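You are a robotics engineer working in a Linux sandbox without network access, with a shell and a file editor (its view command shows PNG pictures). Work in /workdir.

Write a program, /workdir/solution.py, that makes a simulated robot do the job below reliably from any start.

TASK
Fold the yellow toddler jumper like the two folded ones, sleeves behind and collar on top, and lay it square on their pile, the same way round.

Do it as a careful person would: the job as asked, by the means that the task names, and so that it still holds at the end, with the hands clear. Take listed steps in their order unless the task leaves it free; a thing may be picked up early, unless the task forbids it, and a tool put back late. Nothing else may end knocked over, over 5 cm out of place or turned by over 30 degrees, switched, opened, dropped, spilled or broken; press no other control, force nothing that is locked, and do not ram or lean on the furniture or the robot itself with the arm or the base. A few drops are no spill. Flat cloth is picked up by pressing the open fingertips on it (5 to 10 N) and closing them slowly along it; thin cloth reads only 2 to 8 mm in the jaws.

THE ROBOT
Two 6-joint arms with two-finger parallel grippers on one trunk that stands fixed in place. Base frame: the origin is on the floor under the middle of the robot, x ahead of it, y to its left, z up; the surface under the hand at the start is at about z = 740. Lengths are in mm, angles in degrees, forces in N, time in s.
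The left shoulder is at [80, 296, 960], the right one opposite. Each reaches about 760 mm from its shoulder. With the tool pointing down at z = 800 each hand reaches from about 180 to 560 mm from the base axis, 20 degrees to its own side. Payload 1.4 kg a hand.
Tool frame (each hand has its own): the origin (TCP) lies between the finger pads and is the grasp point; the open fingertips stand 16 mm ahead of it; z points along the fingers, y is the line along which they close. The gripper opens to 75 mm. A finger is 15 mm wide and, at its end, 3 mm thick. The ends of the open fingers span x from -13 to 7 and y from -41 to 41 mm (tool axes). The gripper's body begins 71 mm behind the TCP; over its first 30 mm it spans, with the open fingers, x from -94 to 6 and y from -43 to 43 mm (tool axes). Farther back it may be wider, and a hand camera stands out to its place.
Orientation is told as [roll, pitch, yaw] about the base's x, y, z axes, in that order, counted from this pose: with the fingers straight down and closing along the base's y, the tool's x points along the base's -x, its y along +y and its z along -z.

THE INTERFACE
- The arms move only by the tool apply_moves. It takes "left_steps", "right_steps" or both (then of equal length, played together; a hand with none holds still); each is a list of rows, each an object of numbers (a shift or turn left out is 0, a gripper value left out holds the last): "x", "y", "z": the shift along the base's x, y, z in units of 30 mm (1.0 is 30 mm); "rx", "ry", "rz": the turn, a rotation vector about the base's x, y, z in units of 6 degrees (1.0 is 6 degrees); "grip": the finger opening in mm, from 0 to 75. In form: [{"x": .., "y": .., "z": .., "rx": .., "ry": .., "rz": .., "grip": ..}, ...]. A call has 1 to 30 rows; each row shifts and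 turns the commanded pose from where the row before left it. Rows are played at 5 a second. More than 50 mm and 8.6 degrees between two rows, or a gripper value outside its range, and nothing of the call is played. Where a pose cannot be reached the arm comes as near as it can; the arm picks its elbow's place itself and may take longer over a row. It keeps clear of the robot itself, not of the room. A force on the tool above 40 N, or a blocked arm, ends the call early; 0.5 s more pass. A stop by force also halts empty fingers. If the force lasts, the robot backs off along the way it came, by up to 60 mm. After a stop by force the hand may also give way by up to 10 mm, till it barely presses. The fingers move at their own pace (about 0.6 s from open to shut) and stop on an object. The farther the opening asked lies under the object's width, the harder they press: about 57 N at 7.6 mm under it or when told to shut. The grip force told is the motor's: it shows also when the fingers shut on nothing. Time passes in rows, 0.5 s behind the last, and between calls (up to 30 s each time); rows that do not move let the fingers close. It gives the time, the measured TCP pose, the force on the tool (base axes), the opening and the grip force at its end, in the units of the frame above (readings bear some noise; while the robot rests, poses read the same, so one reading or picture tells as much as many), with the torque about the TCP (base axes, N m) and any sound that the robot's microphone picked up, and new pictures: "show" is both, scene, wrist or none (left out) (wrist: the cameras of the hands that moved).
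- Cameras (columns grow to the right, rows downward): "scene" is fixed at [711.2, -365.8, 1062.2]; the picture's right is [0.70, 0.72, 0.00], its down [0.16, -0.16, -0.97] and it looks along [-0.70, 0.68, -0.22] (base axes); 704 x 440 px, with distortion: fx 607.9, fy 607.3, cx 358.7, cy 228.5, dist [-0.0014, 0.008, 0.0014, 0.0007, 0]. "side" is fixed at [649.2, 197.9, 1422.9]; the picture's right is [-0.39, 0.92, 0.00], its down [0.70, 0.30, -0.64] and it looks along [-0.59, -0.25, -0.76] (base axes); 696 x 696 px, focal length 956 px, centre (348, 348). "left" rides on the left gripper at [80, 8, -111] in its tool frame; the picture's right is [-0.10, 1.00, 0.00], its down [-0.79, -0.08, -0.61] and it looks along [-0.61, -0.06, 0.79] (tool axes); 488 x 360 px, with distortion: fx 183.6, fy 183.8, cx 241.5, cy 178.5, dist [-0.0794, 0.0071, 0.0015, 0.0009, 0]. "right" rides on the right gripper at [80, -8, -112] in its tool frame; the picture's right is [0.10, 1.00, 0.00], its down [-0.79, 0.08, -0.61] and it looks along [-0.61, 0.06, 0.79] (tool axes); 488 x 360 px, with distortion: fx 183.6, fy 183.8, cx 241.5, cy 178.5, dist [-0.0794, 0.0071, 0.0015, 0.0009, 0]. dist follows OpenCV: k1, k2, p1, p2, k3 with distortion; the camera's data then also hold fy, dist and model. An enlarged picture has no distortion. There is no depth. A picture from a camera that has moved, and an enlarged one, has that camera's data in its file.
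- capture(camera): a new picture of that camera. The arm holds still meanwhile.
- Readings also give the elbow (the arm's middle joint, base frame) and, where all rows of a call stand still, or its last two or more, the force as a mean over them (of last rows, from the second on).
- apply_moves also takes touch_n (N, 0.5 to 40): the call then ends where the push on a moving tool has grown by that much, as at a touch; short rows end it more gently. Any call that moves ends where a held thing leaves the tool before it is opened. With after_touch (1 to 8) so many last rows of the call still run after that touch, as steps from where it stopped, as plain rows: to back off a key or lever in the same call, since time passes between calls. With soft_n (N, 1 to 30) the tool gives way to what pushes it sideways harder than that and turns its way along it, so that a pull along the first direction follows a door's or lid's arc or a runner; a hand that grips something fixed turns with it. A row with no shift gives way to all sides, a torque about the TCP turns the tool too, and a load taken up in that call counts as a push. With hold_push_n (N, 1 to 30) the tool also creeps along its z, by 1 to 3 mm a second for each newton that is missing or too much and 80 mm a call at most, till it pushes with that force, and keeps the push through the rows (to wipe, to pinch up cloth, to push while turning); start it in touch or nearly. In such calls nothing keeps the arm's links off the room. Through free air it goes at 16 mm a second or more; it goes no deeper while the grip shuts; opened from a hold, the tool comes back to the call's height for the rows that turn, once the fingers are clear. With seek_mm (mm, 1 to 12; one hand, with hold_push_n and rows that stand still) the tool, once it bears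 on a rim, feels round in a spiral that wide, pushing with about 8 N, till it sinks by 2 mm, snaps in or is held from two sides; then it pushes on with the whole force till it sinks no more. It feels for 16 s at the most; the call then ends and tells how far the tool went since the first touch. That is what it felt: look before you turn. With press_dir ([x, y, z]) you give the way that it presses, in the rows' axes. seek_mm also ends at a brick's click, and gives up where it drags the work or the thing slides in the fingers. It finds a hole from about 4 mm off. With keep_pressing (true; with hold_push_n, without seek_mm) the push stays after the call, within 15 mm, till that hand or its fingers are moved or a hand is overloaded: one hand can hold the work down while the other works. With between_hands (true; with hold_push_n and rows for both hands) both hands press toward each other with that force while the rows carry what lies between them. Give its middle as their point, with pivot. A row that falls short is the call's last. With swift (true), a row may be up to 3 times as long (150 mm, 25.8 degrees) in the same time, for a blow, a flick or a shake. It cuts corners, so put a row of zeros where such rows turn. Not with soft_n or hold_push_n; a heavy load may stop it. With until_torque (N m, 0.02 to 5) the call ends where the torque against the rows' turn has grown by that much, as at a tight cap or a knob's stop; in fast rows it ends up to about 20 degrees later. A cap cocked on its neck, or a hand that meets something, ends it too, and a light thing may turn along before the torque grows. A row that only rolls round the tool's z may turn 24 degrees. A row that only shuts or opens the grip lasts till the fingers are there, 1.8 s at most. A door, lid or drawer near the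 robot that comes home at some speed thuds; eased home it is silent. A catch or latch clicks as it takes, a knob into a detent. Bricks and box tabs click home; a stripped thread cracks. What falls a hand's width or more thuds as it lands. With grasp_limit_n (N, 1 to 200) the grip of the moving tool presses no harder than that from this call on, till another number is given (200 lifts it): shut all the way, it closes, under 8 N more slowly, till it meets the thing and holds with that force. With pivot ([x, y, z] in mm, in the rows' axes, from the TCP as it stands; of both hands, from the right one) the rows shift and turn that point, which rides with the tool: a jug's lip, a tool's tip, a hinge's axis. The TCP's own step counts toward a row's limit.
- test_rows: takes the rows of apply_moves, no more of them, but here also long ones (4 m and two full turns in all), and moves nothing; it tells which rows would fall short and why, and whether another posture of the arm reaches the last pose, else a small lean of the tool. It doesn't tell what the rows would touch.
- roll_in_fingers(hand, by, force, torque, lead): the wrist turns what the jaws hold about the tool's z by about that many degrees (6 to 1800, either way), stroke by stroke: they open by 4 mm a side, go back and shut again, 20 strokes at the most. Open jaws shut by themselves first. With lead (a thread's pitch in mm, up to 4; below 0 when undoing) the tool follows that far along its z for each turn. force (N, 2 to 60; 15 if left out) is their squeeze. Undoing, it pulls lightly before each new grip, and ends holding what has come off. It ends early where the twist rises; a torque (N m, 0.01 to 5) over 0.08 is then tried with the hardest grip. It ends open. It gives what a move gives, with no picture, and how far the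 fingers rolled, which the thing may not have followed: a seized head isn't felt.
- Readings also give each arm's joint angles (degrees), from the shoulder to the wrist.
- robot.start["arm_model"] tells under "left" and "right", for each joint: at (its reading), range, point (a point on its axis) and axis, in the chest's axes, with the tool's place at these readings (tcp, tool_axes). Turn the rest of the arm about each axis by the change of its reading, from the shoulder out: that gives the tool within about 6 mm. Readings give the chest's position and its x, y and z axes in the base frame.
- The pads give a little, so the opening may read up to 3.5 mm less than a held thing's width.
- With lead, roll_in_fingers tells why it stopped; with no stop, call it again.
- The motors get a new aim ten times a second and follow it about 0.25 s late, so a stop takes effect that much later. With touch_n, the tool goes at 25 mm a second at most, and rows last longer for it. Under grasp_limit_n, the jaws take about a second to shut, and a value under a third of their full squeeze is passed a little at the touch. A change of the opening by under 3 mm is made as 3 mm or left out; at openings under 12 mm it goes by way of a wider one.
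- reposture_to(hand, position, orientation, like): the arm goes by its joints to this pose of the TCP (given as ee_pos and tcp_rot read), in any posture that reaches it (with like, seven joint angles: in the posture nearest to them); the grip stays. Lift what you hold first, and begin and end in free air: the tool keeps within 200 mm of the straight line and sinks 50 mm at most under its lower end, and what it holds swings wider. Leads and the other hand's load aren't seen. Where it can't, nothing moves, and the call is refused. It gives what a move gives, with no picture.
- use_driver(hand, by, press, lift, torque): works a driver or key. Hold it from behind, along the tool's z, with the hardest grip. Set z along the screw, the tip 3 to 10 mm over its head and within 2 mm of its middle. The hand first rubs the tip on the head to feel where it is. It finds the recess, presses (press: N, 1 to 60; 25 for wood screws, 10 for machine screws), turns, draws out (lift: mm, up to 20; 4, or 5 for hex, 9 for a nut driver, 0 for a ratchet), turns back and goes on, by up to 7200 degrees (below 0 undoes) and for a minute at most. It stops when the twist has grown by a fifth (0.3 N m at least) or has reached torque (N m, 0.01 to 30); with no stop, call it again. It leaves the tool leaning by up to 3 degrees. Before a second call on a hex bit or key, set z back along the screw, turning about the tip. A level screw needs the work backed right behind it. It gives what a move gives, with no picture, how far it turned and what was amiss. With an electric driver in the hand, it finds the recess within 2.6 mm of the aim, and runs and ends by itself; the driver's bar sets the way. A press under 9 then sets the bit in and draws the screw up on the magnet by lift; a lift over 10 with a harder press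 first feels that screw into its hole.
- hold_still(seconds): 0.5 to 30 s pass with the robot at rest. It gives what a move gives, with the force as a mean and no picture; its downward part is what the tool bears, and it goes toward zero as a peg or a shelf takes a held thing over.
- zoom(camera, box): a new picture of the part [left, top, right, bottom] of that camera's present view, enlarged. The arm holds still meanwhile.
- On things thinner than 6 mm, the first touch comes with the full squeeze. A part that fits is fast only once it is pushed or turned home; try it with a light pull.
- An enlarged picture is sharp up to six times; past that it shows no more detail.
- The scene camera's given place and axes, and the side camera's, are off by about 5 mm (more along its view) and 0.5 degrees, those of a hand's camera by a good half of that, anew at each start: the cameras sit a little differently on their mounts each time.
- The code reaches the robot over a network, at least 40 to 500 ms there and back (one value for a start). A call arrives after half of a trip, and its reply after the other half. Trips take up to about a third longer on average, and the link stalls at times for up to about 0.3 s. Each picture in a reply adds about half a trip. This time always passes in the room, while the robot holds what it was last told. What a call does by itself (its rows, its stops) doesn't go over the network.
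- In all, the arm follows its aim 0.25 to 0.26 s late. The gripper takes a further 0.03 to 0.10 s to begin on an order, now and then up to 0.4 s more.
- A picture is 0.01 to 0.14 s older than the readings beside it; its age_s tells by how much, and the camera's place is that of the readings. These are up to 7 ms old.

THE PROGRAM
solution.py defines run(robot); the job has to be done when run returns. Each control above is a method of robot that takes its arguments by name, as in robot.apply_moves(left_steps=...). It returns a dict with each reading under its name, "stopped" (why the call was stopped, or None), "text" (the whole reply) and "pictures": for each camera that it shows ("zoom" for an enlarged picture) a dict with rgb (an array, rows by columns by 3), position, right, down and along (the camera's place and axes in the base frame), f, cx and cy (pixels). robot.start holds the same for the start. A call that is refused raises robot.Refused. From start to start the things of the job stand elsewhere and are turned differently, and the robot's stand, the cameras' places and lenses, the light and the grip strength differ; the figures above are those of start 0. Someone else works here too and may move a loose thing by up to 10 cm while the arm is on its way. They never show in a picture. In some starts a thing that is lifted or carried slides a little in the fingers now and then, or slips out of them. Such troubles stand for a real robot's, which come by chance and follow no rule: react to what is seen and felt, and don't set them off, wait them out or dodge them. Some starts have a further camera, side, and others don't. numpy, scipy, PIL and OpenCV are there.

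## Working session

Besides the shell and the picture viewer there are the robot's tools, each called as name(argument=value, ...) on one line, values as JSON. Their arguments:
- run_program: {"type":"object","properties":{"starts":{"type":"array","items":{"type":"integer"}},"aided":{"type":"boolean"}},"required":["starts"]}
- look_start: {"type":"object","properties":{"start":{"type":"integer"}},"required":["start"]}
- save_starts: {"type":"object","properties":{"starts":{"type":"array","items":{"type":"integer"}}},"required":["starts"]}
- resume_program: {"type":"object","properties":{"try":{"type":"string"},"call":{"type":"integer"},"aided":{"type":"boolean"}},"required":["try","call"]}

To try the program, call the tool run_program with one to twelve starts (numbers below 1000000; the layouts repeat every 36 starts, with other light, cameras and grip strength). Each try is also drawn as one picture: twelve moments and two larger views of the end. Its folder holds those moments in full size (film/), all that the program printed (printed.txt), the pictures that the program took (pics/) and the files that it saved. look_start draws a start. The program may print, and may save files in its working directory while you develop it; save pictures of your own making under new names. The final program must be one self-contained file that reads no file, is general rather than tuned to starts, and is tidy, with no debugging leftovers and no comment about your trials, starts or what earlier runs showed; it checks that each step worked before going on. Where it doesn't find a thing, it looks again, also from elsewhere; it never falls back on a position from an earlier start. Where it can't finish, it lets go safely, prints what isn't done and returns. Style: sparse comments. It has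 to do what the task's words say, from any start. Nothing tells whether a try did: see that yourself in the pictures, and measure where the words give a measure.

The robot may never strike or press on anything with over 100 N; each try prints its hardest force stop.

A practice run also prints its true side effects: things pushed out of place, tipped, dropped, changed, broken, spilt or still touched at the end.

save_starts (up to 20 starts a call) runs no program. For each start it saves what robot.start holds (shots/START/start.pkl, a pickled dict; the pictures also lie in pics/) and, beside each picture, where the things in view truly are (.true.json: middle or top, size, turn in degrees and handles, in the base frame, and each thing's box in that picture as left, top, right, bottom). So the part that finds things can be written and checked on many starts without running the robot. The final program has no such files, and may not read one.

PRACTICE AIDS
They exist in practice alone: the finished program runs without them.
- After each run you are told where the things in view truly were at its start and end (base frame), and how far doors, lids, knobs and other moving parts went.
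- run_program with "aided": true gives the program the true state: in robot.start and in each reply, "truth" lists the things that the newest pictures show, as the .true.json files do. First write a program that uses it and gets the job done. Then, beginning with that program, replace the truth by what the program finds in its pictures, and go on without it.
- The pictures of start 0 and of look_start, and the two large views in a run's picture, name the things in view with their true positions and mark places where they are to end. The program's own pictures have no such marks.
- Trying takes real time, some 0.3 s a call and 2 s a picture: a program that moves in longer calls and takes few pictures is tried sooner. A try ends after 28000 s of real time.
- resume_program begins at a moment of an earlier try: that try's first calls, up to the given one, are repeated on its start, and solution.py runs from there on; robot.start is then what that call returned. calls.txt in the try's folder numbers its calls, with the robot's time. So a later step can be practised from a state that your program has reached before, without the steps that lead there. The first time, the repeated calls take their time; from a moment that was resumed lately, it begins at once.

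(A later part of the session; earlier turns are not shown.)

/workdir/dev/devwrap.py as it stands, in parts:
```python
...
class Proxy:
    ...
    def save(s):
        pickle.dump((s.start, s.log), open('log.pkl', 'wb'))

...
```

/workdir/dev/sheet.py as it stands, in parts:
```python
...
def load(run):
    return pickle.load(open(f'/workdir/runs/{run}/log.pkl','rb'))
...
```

run_program(starts=[504,505,506,507,508,509,510,511,512,513,514,515], aided=false)

```text
start 504: the program ran to its end; ended at 271 s after 128 calls; force stops 0; side effects: none; picture: runs/037_start504/film.png
truly, at the start (base frame, mm): yellow toddler jumper middle [359.0, 101.0, 742.0], its own corners (two of the hem, then the upper outer ends) [[259.0, 454.0, 746.0], [257.0, -252.0, 746.0], [500.0, -64.0, 741.0], [501.0, 265.0, 741.0]], the middle of its top edge [542.0, 100.0, 742.0], 100% lying open; folded toddler jumper middle [302.0, -454.0, 778.0], turned -89.0 degrees; folded toddler jumper middle [296.0, -447.0, 753.0], turned -91.0 degrees
truly, at the end (base frame, mm): yellow toddler jumper middle [285.0, -456.0, 803.0], its own corners (two of the hem, then the upper outer ends) [[319.0, -414.0, 796.0], [305.0, -532.0, 804.0], [364.0, -516.0, 802.0], [359.0, -411.0, 797.0]], the middle of its top edge [393.0, -459.0, 790.0], 24% lying open; folded toddler jumper middle [300.0, -454.0, 778.0], turned -89.0 degrees; folded toddler jumper middle [295.0, -447.0, 753.0], turned -91.0 degrees; green muslin middle [358.0, -751.0, 758.0], its own corners [[346.0, -754.0, 741.0], [320.0, -832.0, 741.0], [426.0, -805.0, 741.0], [457.0, -673.0, 741.0]], 29% lying open
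clamp_fold was cut short: the fingers did not shut evenly on the fold
The fold measures 174 x 186 mm, and its edges lie within 9 mm of those of the pile.
The jumper lies folded on the pile.

start 505: the program ran to its end; ended at 297 s after 112 calls; force stops 0; side effects: none; picture: runs/037_start505/film.png
truly, at the start (base frame, mm): yellow toddler jumper middle [442.0, 12.0, 742.0], its own corners (two of the hem, then the upper outer ends) [[362.0, 371.0, 746.0], [320.0, -334.0, 746.0], [574.0, -160.0, 741.0], [593.0, 168.0, 741.0]], the middle of its top edge [625.0, 1.0, 742.0], 100% lying open; folded toddler jumper middle [352.0, -554.0, 778.0], turned -89.0 degrees; folded toddler jumper middle [346.0, -547.0, 753.0], turned -91.0 degrees
truly, at the end (base frame, mm): yellow toddler jumper middle [336.0, -550.0, 803.0], its own corners (two of the hem, then the upper outer ends) [[372.0, -513.0, 797.0], [385.0, -616.0, 805.0], [404.0, -600.0, 802.0], [406.0, -501.0, 802.0]], the middle of its top edge [440.0, -543.0, 795.0], 24% lying open; folded toddler jumper middle [352.0, -554.0, 778.0], turned -89.0 degrees; folded toddler jumper middle [346.0, -547.0, 753.0], turned -91.0 degrees; green muslin middle [408.0, -851.0, 758.0], its own corners [[396.0, -854.0, 741.0], [370.0, -932.0, 741.0], [476.0, -905.0, 741.0], [507.0, -773.0, 741.0]], 29% lying open
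The fold measures 174 x 189 mm, and its edges lie within 12 mm of those of the pile.
The jumper lies folded on the pile.

start 506: the program ran to its end; ended at 227 s after 101 calls; force stops 0; side effects: none; picture: runs/037_start506/film.png
truly, at the start (base frame, mm): yellow toddler jumper middle [430.0, 66.0, 742.0], its own corners (two of the hem, then the upper outer ends) [[313.0, 414.0, 746.0], [346.0, -291.0, 746.0], [579.0, -91.0, 741.0], [564.0, 237.0, 741.0]], the middle of its top edge [613.0, 75.0, 742.0], 100% lying open; folded toddler jumper middle [352.0, -504.0, 778.0], turned -89.0 degrees; folded toddler jumper middle [346.0, -497.0, 753.0], turned -91.0 degrees
truly, at the end (base frame, mm): yellow toddler jumper middle [330.0, -505.0, 803.0], its own corners (two of the hem, then the upper outer ends) [[378.0, -441.0, 807.0], [364.0, -548.0, 797.0], [408.0, -553.0, 804.0], [394.0, -458.0, 800.0]], the middle of its top edge [433.0, -512.0, 802.0], 24% lying open; folded toddler jumper middle [352.0, -504.0, 778.0], turned -89.0 degrees; folded toddler jumper middle [346.0, -497.0, 753.0], turned -91.0 degrees; green muslin middle [408.0, -801.0, 758.0], its own corners [[396.0, -804.0, 741.0], [370.0, -882.0, 741.0], [476.0, -855.0, 741.0], [507.0, -723.0, 741.0]], 29% lying open
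The fold measures 173 x 190 mm, and its edges lie within 10 mm of those of the pile.
The jumper lies folded on the pile.

start 507: the program ran to its end; ended at 277 s after 120 calls; force stops 0; side effects: none; picture: runs/037_start507/film.png
truly, at the start (base frame, mm): yellow toddler jumper middle [466.0, -47.0, 742.0], its own corners (two of the hem, then the upper outer ends) [[368.0, 307.0, 746.0], [363.0, -399.0, 746.0], [606.0, -212.0, 741.0], [609.0, 116.0, 741.0]], the middle of its top edge [649.0, -48.0, 742.0], 100% lying open; folded toddler jumper middle [352.0, -604.0, 778.0], turned -89.0 degrees; folded toddler jumper middle [346.0, -597.0, 753.0], turned -91.0 degrees
truly, at the end (base frame, mm): yellow toddler jumper middle [340.0, -604.0, 803.0], its own corners (two of the hem, then the upper outer ends) [[357.0, -549.0, 804.0], [378.0, -677.0, 804.0], [420.0, -646.0, 800.0], [410.0, -549.0, 801.0]], the middle of its top edge [441.0, -602.0, 799.0], 23% lying open; folded toddler jumper middle [352.0, -604.0, 778.0], turned -89.0 degrees; folded toddler jumper middle [346.0, -597.0, 753.0], turned -91.0 degrees; green muslin middle [408.0, -901.0, 758.0], its own corners [[396.0, -904.0, 741.0], [370.0, -982.0, 741.0], [476.0, -955.0, 741.0], [507.0, -823.0, 741.0]], 29% lying open
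The fold measures 173 x 187 mm, and its edges lie within 9 mm of those of the pile.
The jumper lies folded on the pile.

start 508: the program ran to its end; ended at 252 s after 101 calls; force stops 0; side effects: none; picture: runs/037_start508/film.png
truly, at the start (base frame, mm): yellow toddler jumper middle [441.0, 1.0, 742.0], its own corners (two of the hem, then the upper outer ends) [[350.0, 357.0, 746.0], [330.0, -349.0, 746.0], [578.0, -167.0, 741.0], [587.0, 161.0, 741.0]], the middle of its top edge [624.0, -4.0, 742.0], 100% lying open; folded toddler jumper middle [352.0, -554.0, 778.0], turned -89.0 degrees; folded toddler jumper middle [346.0, -547.0, 753.0], turned -91.0 degrees
truly, at the end (base frame, mm): yellow toddler jumper middle [329.0, -558.0, 804.0], its own corners (two of the hem, then the upper outer ends) [[345.0, -475.0, 806.0], [303.0, -652.0, 793.0], [381.0, -637.0, 800.0], [410.0, -522.0, 800.0]], the middle of its top edge [431.0, -574.0, 799.0], 23% lying open; folded toddler jumper middle [352.0, -554.0, 778.0], turned -89.0 degrees; folded toddler jumper middle [346.0, -547.0, 753.0], turned -91.0 degrees; green muslin middle [408.0, -851.0, 758.0], its own corners [[396.0, -854.0, 741.0], [370.0, -932.0, 741.0], [476.0, -905.0, 741.0], [507.0, -773.0, 741.0]], 29% lying open
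The fold measures 171 x 186 mm, and its edges lie within 14 mm of those of the pile.
The jumper lies folded on the pile.

start 509: the program ran to its end; ended at 259 s after 101 calls; force stops 0; side effects: none; picture: runs/037_start509/film.png
truly, at the start (base frame, mm): yellow toddler jumper middle [380.0, 68.0, 742.0], its own corners (two of the hem, then the upper outer ends) [[299.0, 426.0, 746.0], [260.0, -279.0, 746.0], [512.0, -104.0, 741.0], [531.0, 224.0, 741.0]], the middle of its top edge [563.0, 58.0, 742.0], 100% lying open; folded toddler jumper middle [302.0, -504.0, 778.0], turned -89.0 degrees; folded toddler jumper middle [296.0, -497.0, 753.0], turned -91.0 degrees
truly, at the end (base frame, mm): yellow toddler jumper middle [272.0, -499.0, 804.0], its own corners (two of the hem, then the upper outer ends) [[316.0, -440.0, 800.0], [258.0, -586.0, 807.0], [353.0, -548.0, 802.0], [351.0, -447.0, 797.0]], the middle of its top edge [380.0, -505.0, 791.0], 24% lying open; folded toddler jumper middle [290.0, -505.0, 778.0], turned -91.0 degrees; folded toddler jumper middle [287.0, -498.0, 753.0], turned -94.0 degrees; green muslin middle [358.0, -801.0, 758.0], its own corners [[346.0, -804.0, 741.0], [320.0, -882.0, 741.0], [426.0, -855.0, 741.0], [457.0, -723.0, 741.0]], 29% lying open
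The fold measures 174 x 193 mm, and its edges lie within 21 mm of those of the pile.
The jumper lies folded on the pile.

start 510: the program ran to its end; ended at 273 s after 101 calls; force stops 0; side effects: none; picture: runs/037_start510/film.png
truly, at the start (base frame, mm): yellow toddler jumper middle [463.0, -100.0, 742.0], its own corners (two of the hem, then the upper outer ends) [[362.0, 253.0, 746.0], [362.0, -453.0, 746.0], [605.0, -265.0, 741.0], [605.0, 64.0, 741.0]], the middle of its top edge [646.0, -100.0, 742.0], 100% lying open; folded toddler jumper middle [402.0, -604.0, 778.0], turned -89.0 degrees; folded toddler jumper middle [396.0, -597.0, 753.0], turned -91.0 degrees
truly, at the end (base frame, mm): yellow toddler jumper middle [390.0, -608.0, 803.0], its own corners (two of the hem, then the upper outer ends) [[437.0, -592.0, 798.0], [443.0, -626.0, 799.0], [462.0, -658.0, 805.0], [455.0, -565.0, 803.0]], the middle of its top edge [485.0, -613.0, 797.0], 23% lying open; folded toddler jumper middle [402.0, -604.0, 778.0], turned -89.0 degrees; folded toddler jumper middle [396.0, -597.0, 753.0], turned -91.0 degrees; green muslin middle [458.0, -901.0, 758.0], its own corners [[446.0, -904.0, 741.0], [420.0, -982.0, 741.0], [526.0, -955.0, 741.0], [557.0, -823.0, 741.0]], 29% lying open
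The fold measures 172 x 186 mm, and its edges lie within 10 mm of those of the pile.
The jumper lies folded on the pile.

start 511: the program ran to its end; ended at 220 s after 101 calls; force stops 0; side effects: none; picture: runs/037_start511/film.png
truly, at the start (base frame, mm): yellow toddler jumper middle [413.0, 50.0, 742.0], its own corners (two of the hem, then the upper outer ends) [[312.0, 403.0, 746.0], [312.0, -303.0, 746.0], [555.0, -115.0, 741.0], [555.0, 214.0, 741.0]], the middle of its top edge [596.0, 50.0, 742.0], 100% lying open; folded toddler jumper middle [352.0, -454.0, 778.0], turned -89.0 degrees; folded toddler jumper middle [346.0, -447.0, 753.0], turned -91.0 degrees
truly, at the end (base frame, mm): yellow toddler jumper middle [324.0, -446.0, 803.0], its own corners (two of the hem, then the upper outer ends) [[323.0, -337.0, 789.0], [339.0, -562.0, 786.0], [416.0, -496.0, 801.0], [392.0, -393.0, 801.0]], the middle of its top edge [429.0, -441.0, 798.0], 26% lying open; folded toddler jumper middle [352.0, -454.0, 778.0], turned -89.0 degrees; folded toddler jumper middle [346.0, -447.0, 753.0], turned -91.0 degrees; green muslin middle [408.0, -751.0, 758.0], its own corners [[396.0, -754.0, 741.0], [370.0, -832.0, 741.0], [476.0, -805.0, 741.0], [507.0, -673.0, 741.0]], 29% lying open
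The fold measures 172 x 204 mm, and its edges lie within 19 mm of those of the pile.
The jumper lies folded on the pile.

start 512: the program ran to its end; ended at 280 s after 113 calls; force stops 0; side effects: none; picture: runs/037_start512/film.png
truly, at the start (base frame, mm): yellow toddler jumper middle [413.0, 0.0, 742.0], its own corners (two of the hem, then the upper outer ends) [[312.0, 353.0, 746.0], [312.0, -353.0, 746.0], [555.0, -165.0, 741.0], [555.0, 164.0, 741.0]], the middle of its top edge [596.0, 0.0, 742.0], 100% lying open; folded toddler jumper middle [352.0, -504.0, 778.0], turned -89.0 degrees; folded toddler jumper middle [346.0, -497.0, 753.0], turned -91.0 degrees
truly, at the end (base frame, mm): yellow toddler jumper middle [331.0, -499.0, 805.0], its own corners (two of the hem, then the upper outer ends) [[373.0, -460.0, 799.0], [384.0, -564.0, 803.0], [369.0, -585.0, 800.0], [383.0, -410.0, 794.0]], the middle of its top edge [434.0, -491.0, 799.0], 24% lying open; folded toddler jumper middle [352.0, -504.0, 778.0], turned -89.0 degrees; folded toddler jumper middle [346.0, -497.0, 753.0], turned -91.0 degrees; green muslin middle [408.0, -801.0, 758.0], its own corners [[396.0, -804.0, 741.0], [370.0, -882.0, 741.0], [476.0, -855.0, 741.0], [507.0, -723.0, 741.0]], 29% lying open
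The fold measures 172 x 190 mm, and its edges lie within 19 mm of those of the pile.
The jumper lies folded on the pile.

start 513: the program ran to its end; ended at 265 s after 113 calls; force stops 0; side effects: none; picture: runs/037_start513/film.png
truly, at the start (base frame, mm): yellow toddler jumper middle [363.0, -100.0, 742.0], its own corners (two of the hem, then the upper outer ends) [[262.0, 253.0, 746.0], [262.0, -453.0, 746.0], [505.0, -264.0, 741.0], [505.0, 64.0, 741.0]], the middle of its top edge [546.0, -100.0, 742.0], 100% lying open; folded toddler jumper middle [302.0, -604.0, 778.0], turned -89.0 degrees; folded toddler jumper middle [296.0, -597.0, 753.0], turned -91.0 degrees
truly, at the end (base frame, mm): yellow toddler jumper middle [284.0, -606.0, 804.0], its own corners (two of the hem, then the upper outer ends) [[310.0, -525.0, 802.0], [324.0, -646.0, 802.0], [355.0, -662.0, 801.0], [350.0, -572.0, 799.0]], the middle of its top edge [386.0, -614.0, 803.0], 24% lying open; green muslin middle [358.0, -901.0, 758.0], its own corners [[346.0, -904.0, 741.0], [320.0, -982.0, 741.0], [426.0, -955.0, 741.0], [457.0, -823.0, 741.0]], 29% lying open
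The fold measures 175 x 182 mm, and its edges lie within 8 mm of those of the pile.
The jumper lies folded on the pile.

start 514: the program ran to its end; ended at 287 s after 120 calls; force stops 0; side effects: none; picture: runs/037_start514/film.png
truly, at the start (base frame, mm): yellow toddler jumper middle [463.0, -50.0, 742.0], its own corners (two of the hem, then the upper outer ends) [[362.0, 303.0, 746.0], [362.0, -403.0, 746.0], [605.0, -215.0, 741.0], [605.0, 114.0, 741.0]], the middle of its top edge [646.0, -50.0, 742.0], 100% lying open
truly, at the end (base frame, mm): yellow toddler jumper middle [378.0, -551.0, 804.0], its own corners (two of the hem, then the upper outer ends) [[397.0, -489.0, 804.0], [405.0, -625.0, 804.0], [457.0, -600.0, 801.0], [442.0, -503.0, 802.0]], the middle of its top edge [481.0, -549.0, 802.0], 23% lying open; folded toddler jumper middle [402.0, -554.0, 778.0], turned -89.0 degrees; folded toddler jumper middle [396.0, -547.0, 753.0], turned -91.0 degrees; green muslin middle [458.0, -851.0, 758.0], its own corners [[446.0, -854.0, 741.0], [420.0, -932.0, 741.0], [526.0, -905.0, 741.0], [557.0, -773.0, 741.0]], 29% lying open
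The fold measures 172 x 185 mm, and its edges lie within 15 mm of those of the pile.
The jumper lies folded on the pile.

start 515: the program ran to its end; ended at 272 s after 127 calls; force stops 0; side effects: none; picture: runs/037_start515/film.png
truly, at the start (base frame, mm): yellow toddler jumper middle [363.0, 50.0, 742.0], its own corners (two of the hem, then the upper outer ends) [[262.0, 403.0, 746.0], [262.0, -303.0, 746.0], [505.0, -114.0, 741.0], [505.0, 214.0, 741.0]], the middle of its top edge [546.0, 50.0, 742.0], 100% lying open; folded toddler jumper middle [302.0, -454.0, 778.0], turned -89.0 degrees; folded toddler jumper middle [296.0, -447.0, 753.0], turned -91.0 degrees
truly, at the end (base frame, mm): yellow toddler jumper middle [283.0, -451.0, 803.0], its own corners (two of the hem, then the upper outer ends) [[297.0, -385.0, 808.0], [305.0, -524.0, 803.0], [360.0, -498.0, 796.0], [361.0, -394.0, 799.0]], the middle of its top edge [391.0, -453.0, 792.0], 25% lying open; folded toddler jumper middle [302.0, -454.0, 778.0], turned -89.0 degrees; folded toddler jumper middle [296.0, -447.0, 753.0], turned -91.0 degrees; green muslin middle [358.0, -751.0, 758.0], its own corners [[346.0, -754.0, 741.0], [320.0, -832.0, 741.0], [426.0, -805.0, 741.0], [457.0, -673.0, 741.0]], 29% lying open
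The fold measures 176 x 186 mm, and its edges lie within 6 mm of those of the pile.
The jumper lies folded on the pile.
```

```bash
cd /workdir/dev; cat ../runs/037_start511/pics/$(ls ../runs/037_start511/pics | grep right.json | tail -1) | head -c 900; echo; ls ../runs/037_start511/pics | tr '\n' ' '; cat > fin.py <<'E'
# fin.py RUN starts [k]: top views of the k-th last right-hand picture, from the pictures' own camera data
import sys,glob,json,numpy as np,cv2
from PIL import Image,ImageDraw
n=sys.argv[1]; ks=[int(k) for k in (sys.argv[3] if len(sys.argv)>3 else '2').split(',')]; tiles=[]
for s in sys.argv[2].split(','):
  for k in ks:
    f=sorted(glob.glob(f'../runs/{n}_start{s}/pics/*_right.png'))[-k]; c=json.load(open(f[:-3]+'json')); im=np.array(Image.open(f).convert('RGB'))
    A=np.c_[c['right'],c['down'],c['along']]; P=np.array(c['position'])
    def top(mid,half,res):
        x,y=np.meshgrid(mid[0]-np.arange(-half,half,res),mid[1]-np.arange(-half,half,res),indexing='ij')
        l=(np.dstack([x,y,np.full_like(x,808)])-P)@A; u=l[...,:2]/np.maximum(l[...,2:],1); r=(u**2).sum(-1,keepdims=True)
        p=u*(1+c['dist'][0]*r+c['dist'][1]*r*r)*(c['f'],c['fy'])+(c['cx'],c['cy'])
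        return cv2.remap(im,p.astype(np.float32),None,cv2.INTER_CUBIC),x,y
    t,x,y=top(P[:2],260.,2.); t=t.astype(float); m=(t[...,0]-t[...,2])/(t.sum(-1)+30)>0.15
    t=top((np.median(x[m]),np.median(y[m])),150.,0.92)[0]; t=Image.fromarray(np.clip(t*(190/np.percentile(t,97)),0,255).astype(np.uint8))
    ImageDraw.Draw(t).text((4,4),s,fill=(255,0,0),font_size=18); tiles.append(np.array(t))
while len(tiles)%6: tiles.append(tiles[0]*0)
Image.fromarray(np.vstack([np.hstack(tiles[i:i+6]) for i in range(0,len(tiles),6)])).save('../v/a.png')
E
python3 fin.py 037 504,505,506,507,508,509,510,511,512,513,514,515
```

```text
{"position": [313.0, -408.5, 1087.9], "right": [0.2957, 0.9548, 0.031], "down": [0.7508, -0.2523, 0.6105], "along": [0.5907, -0.1573, -0.7914], "f": 183.6, "cx": 241.5, "cy": 178.5, "fy": 183.8, "dist": [-0.0794, 0.0071, 0.0015, 0.0009, 0], "model": "radial", "age_s": 0.043}
000_left.json 000_left.png 000_right.json 000_right.png 000_scene.json 000_scene.png 000_side.json 000_side.png 001_left.json 001_left.png 001_right.json 001_right.png 002_left.json 002_left.png 002_right.json 002_right.png 003_left.json 003_left.png 003_right.json 003_right.png 005_left.json 005_left.png 005_right.json 005_right.png 006_left.json 006_left.png 006_right.json 006_right.png 008_left.json 008_left.png 008_right.json 008_right.png 009_left.json 009_left.png 009_right.json 009_right.png 011_left.json 011_left.png 011_right.json 011_right.png 012_left.json 012_left.png 012_right.json 012_right.png 014_left.json 014_left.png 014_right.json 014_right.png 025_left.json 025_left.png 025_right.json 025_right.png 026_left.json 026_left.png 026_right.json 026_right.png 028_left.json 028_left.png 028_right.json 028_right.png 029_left.json 029_left.png 029_right.json 029_right.png 045_left.json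 045_left.png 045_right.json 045_right.png 046_left.json 046_left.png 046_right.json 046_right.png 048_left.json 048_left.png 048_right.json 048_right.png 049_left.json 049_left.png 049_right.json 049_right.png 057_left.json 057_left.png 063_left.json 063_left.png 063_right.json 063_right.png 070_right.json 070_right.png 075_left.json 075_left.png 075_right.json 075_right.png 076_left.json 076_left.png 076_right.json 076_right.png 078_left.json 078_left.png 078_right.json 078_right.png 080_left.json 080_left.png 080_right.json 080_right.png 090_left.json 090_left.png 090_right.json 090_right.png 091_left.json 091_left.png 091_right.json 091_right.png 093_left.json 093_left.png 093_right.json 093_right.png 095_right.json 095_right.png 096_right.json 096_right.png 099_left.json 099_left.png 099_right.json 099_right.png 105_right.json 105_right.png 129_right.json 129_right.png 130_right.json 130_right.png 
```

View /workdir/v/a.png

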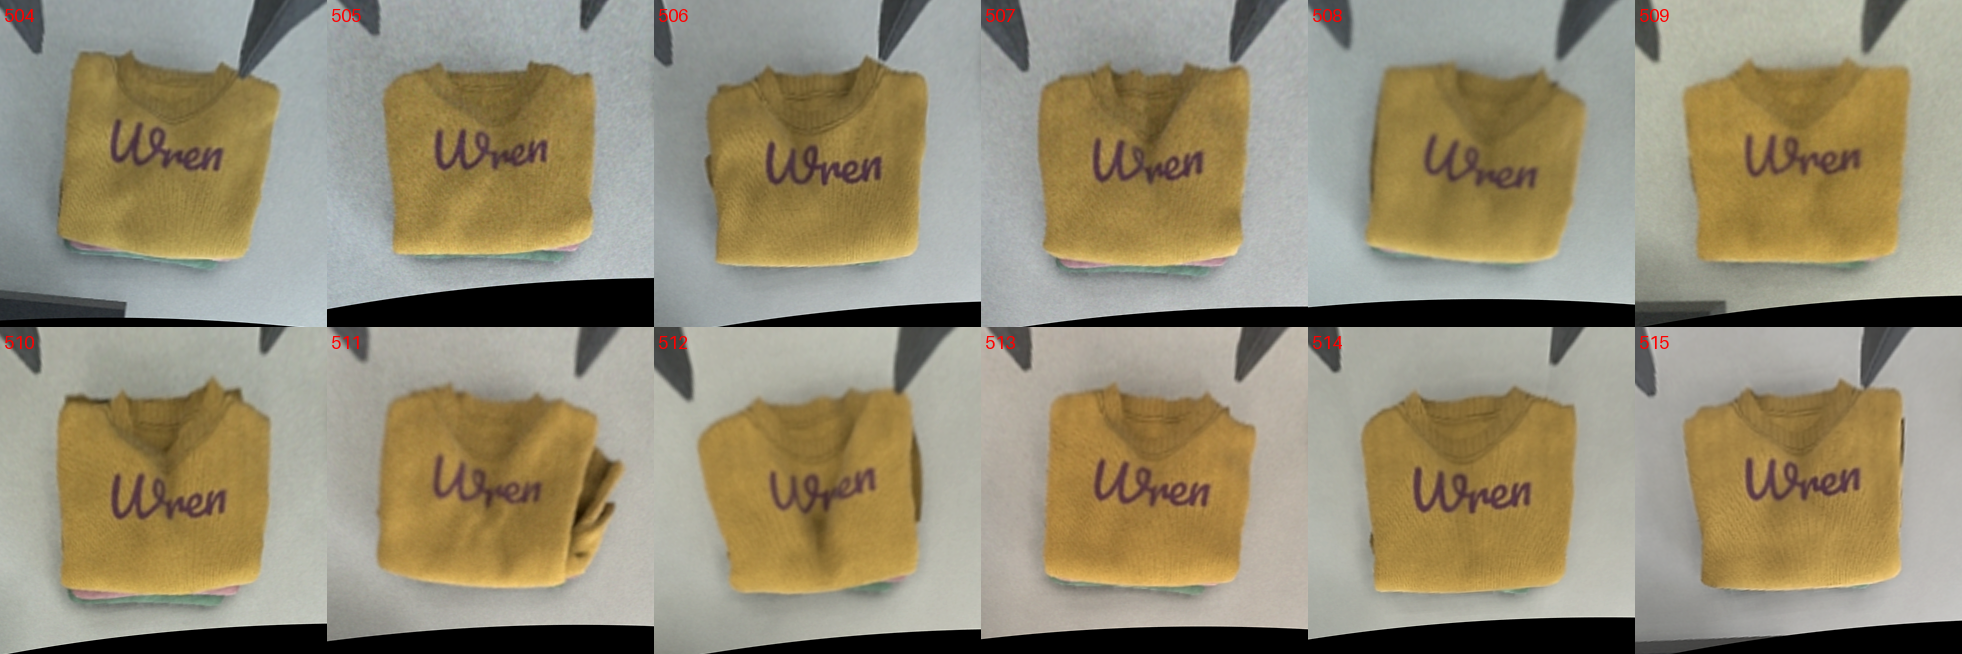

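```bash
cd /workdir/dev; cat > seq.py <<'E'
# seq.py RUN start numbers: raw pictures side by side
import sys,glob,numpy as np
from PIL import Image,ImageDraw
n,s=sys.argv[1:3]; t=[]
for k in sys.argv[3].split(','):
    im=Image.open(f'../runs/{n}_start{s}/pics/{int(k[:-1]):03d}_{"left" if k[-1]=="l" else "right"}.png').convert('RGB').rotate(180)
    a=np.array(im).astype(float); im=Image.fromarray(np.clip(a*200/np.percentile(a,98),0,255).astype(np.uint8)); ImageDraw.Draw(im).text((4,4),k,fill=(255,0,0),font_size=18); t.append(np.array(im))
while len(t)%4: t.append(t[0]*0)
Image.fromarray(np.vstack([np.hstack(t[i:i+4]) for i in range(0,len(t),4)])).save('../v/b.png')
E
python3 seq.py 037 511 46r,57l,70r,76r,78l,78r,91r,93r,99r,105r,129r,130r
```

```text
(no output)
```

View /workdir/v/b.png

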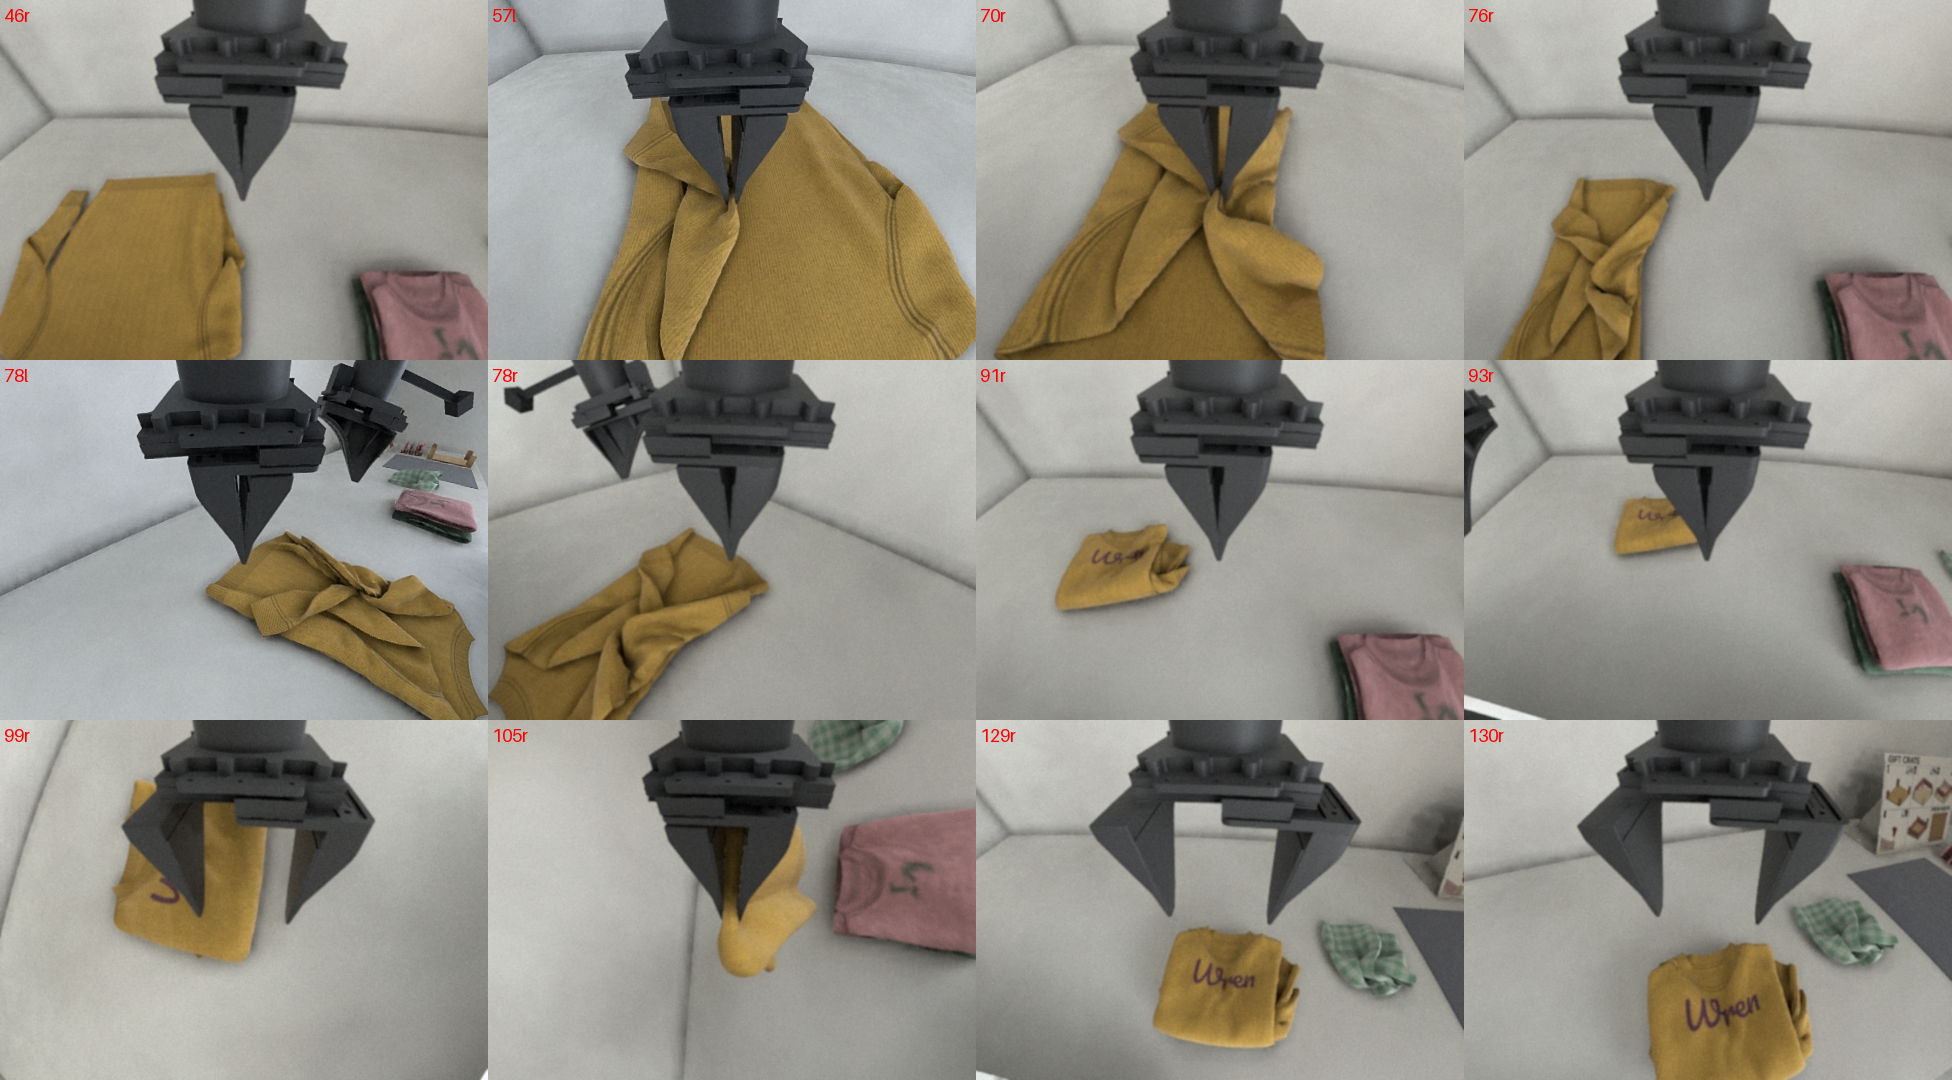

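View /workdir/runs/037_start511/film.png

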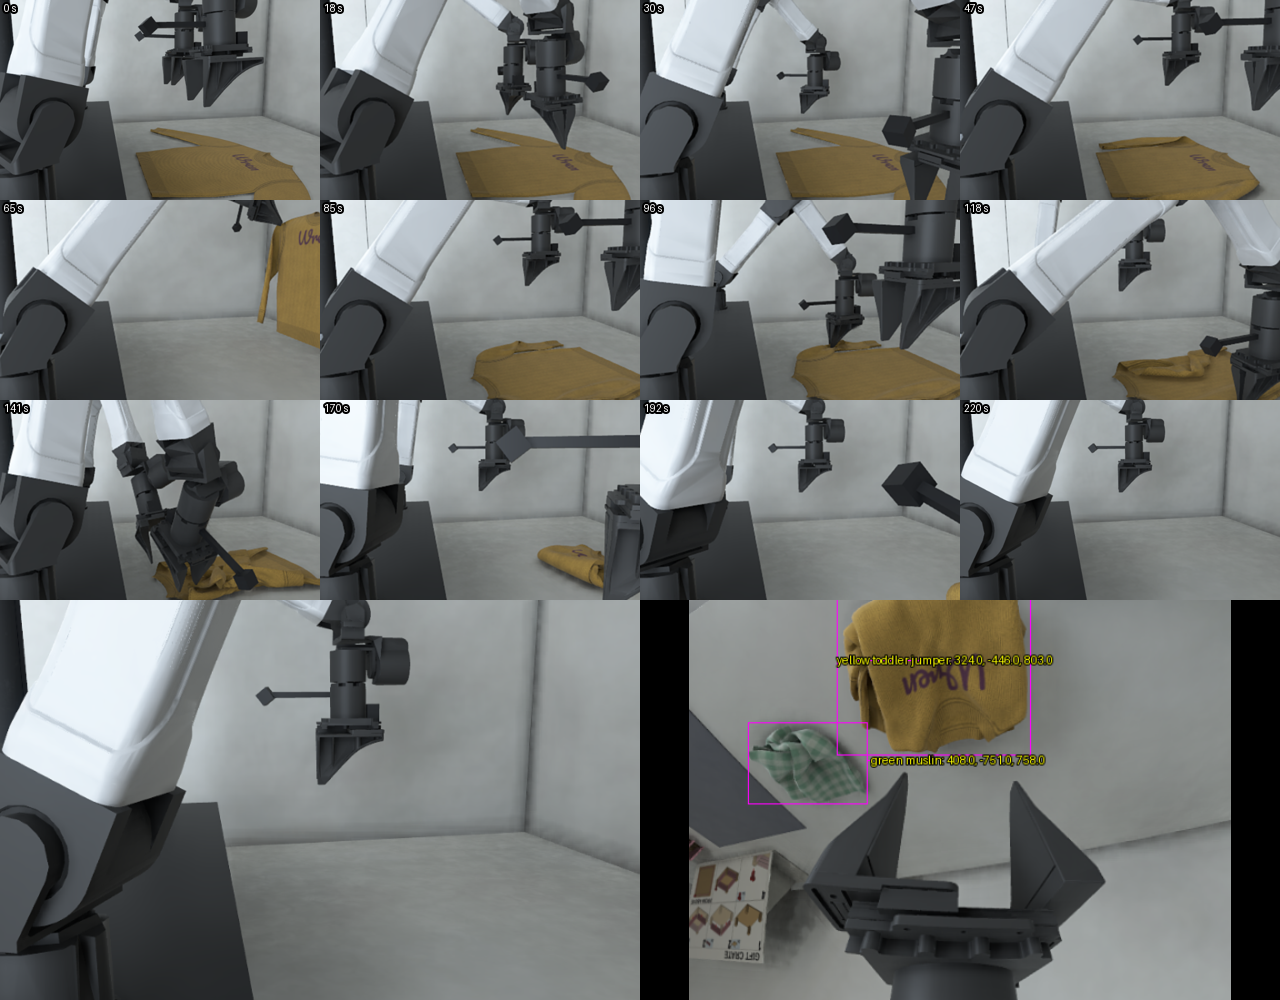

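```bash
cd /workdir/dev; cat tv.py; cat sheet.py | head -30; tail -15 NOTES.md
```

```text
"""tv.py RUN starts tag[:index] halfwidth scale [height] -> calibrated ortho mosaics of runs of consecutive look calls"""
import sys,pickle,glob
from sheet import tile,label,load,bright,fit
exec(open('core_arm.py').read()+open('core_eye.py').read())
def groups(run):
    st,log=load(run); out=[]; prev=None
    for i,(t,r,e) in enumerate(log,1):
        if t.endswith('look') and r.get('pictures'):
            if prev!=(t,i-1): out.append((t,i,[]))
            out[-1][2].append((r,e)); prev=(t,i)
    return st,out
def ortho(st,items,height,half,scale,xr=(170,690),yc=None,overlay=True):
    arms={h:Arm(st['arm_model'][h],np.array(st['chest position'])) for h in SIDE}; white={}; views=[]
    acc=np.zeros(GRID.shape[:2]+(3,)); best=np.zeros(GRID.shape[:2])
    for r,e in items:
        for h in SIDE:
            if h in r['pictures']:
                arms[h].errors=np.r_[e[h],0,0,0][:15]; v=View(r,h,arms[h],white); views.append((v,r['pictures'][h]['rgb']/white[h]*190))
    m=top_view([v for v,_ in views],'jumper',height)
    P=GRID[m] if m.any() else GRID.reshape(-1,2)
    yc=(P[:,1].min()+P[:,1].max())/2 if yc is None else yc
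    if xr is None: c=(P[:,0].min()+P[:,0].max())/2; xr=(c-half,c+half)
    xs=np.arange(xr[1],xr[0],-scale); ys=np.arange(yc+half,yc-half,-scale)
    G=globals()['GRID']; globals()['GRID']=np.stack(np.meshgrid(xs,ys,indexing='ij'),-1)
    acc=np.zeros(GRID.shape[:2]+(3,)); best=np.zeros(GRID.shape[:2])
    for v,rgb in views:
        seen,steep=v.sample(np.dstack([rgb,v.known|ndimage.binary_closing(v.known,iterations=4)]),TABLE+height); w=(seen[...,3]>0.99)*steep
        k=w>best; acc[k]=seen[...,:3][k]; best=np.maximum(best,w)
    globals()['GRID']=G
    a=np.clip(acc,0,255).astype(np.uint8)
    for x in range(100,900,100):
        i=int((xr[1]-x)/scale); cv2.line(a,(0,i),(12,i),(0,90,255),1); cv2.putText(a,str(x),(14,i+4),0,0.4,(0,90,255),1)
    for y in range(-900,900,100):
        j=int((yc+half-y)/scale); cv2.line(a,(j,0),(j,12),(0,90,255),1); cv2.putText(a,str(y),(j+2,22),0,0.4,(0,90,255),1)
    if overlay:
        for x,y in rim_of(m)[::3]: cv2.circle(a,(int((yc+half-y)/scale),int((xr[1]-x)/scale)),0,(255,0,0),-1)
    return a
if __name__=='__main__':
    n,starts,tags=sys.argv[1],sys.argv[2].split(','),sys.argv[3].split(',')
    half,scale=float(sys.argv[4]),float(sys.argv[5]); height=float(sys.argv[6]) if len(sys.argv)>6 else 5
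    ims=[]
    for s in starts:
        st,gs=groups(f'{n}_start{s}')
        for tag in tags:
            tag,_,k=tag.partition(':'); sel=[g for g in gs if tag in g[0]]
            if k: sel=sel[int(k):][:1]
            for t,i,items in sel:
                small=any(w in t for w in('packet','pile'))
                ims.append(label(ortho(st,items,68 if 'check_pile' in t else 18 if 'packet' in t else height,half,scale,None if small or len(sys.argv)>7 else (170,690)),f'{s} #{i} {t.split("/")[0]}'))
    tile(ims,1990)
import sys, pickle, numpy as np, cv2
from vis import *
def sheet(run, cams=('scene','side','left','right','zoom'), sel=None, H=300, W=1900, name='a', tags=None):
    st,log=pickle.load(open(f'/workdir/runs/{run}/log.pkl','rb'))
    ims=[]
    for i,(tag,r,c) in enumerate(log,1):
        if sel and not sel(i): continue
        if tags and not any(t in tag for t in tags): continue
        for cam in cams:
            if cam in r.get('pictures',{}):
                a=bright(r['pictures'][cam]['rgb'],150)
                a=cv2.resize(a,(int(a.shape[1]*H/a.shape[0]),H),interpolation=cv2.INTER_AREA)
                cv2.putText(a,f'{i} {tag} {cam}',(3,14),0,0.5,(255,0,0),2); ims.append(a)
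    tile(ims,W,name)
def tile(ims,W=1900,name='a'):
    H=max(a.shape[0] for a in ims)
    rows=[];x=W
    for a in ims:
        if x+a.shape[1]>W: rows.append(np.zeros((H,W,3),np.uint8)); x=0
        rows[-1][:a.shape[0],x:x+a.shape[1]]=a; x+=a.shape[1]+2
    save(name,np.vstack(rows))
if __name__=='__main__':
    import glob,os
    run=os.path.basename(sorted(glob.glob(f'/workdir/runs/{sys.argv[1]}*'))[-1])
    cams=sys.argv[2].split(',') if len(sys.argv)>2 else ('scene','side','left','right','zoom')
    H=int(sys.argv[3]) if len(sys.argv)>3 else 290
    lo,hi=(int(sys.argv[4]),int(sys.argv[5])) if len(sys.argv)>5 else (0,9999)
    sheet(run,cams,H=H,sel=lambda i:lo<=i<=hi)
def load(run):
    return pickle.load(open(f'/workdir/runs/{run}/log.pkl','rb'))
```

save_starts(starts=[504,505,506,507,508,509,510,511,512,513,514,515])

```text
shots/504: start.pkl, pics/000_scene.true.json, pics/000_right.true.json, pics/000_left.true.json, pics/000_side.true.json
shots/505: start.pkl, pics/000_scene.true.json, pics/000_right.true.json, pics/000_left.true.json, pics/000_side.true.json
shots/506: start.pkl, pics/000_scene.true.json, pics/000_right.true.json, pics/000_left.true.json, pics/000_side.true.json
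shots/507: start.pkl, pics/000_scene.true.json, pics/000_right.true.json, pics/000_left.true.json, pics/000_side.true.json
shots/508: start.pkl, pics/000_scene.true.json, pics/000_right.true.json, pics/000_left.true.json, pics/000_side.true.json
shots/509: start.pkl, pics/000_scene.true.json, pics/000_right.true.json, pics/000_left.true.json, pics/000_side.true.json
shots/510: start.pkl, pics/000_scene.true.json, pics/000_right.true.json, pics/000_left.true.json, pics/000_side.true.json
shots/511: start.pkl, pics/000_scene.true.json, pics/000_right.true.json, pics/000_left.true.json, pics/000_side.true.json
shots/512: start.pkl, pics/000_scene.true.json, pics/000_right.true.json, pics/000_left.true.json, pics/000_side.true.json
shots/513: start.pkl, pics/000_scene.true.json, pics/000_right.true.json, pics/000_left.true.json, pics/000_side.true.json
shots/514: start.pkl, pics/000_scene.true.json, pics/000_right.true.json, pics/000_left.true.json, pics/000_side.true.json
shots/515: start.pkl, pics/000_scene.true.json, pics/000_right.true.json, pics/000_left.true.json, pics/000_side.true.json
```

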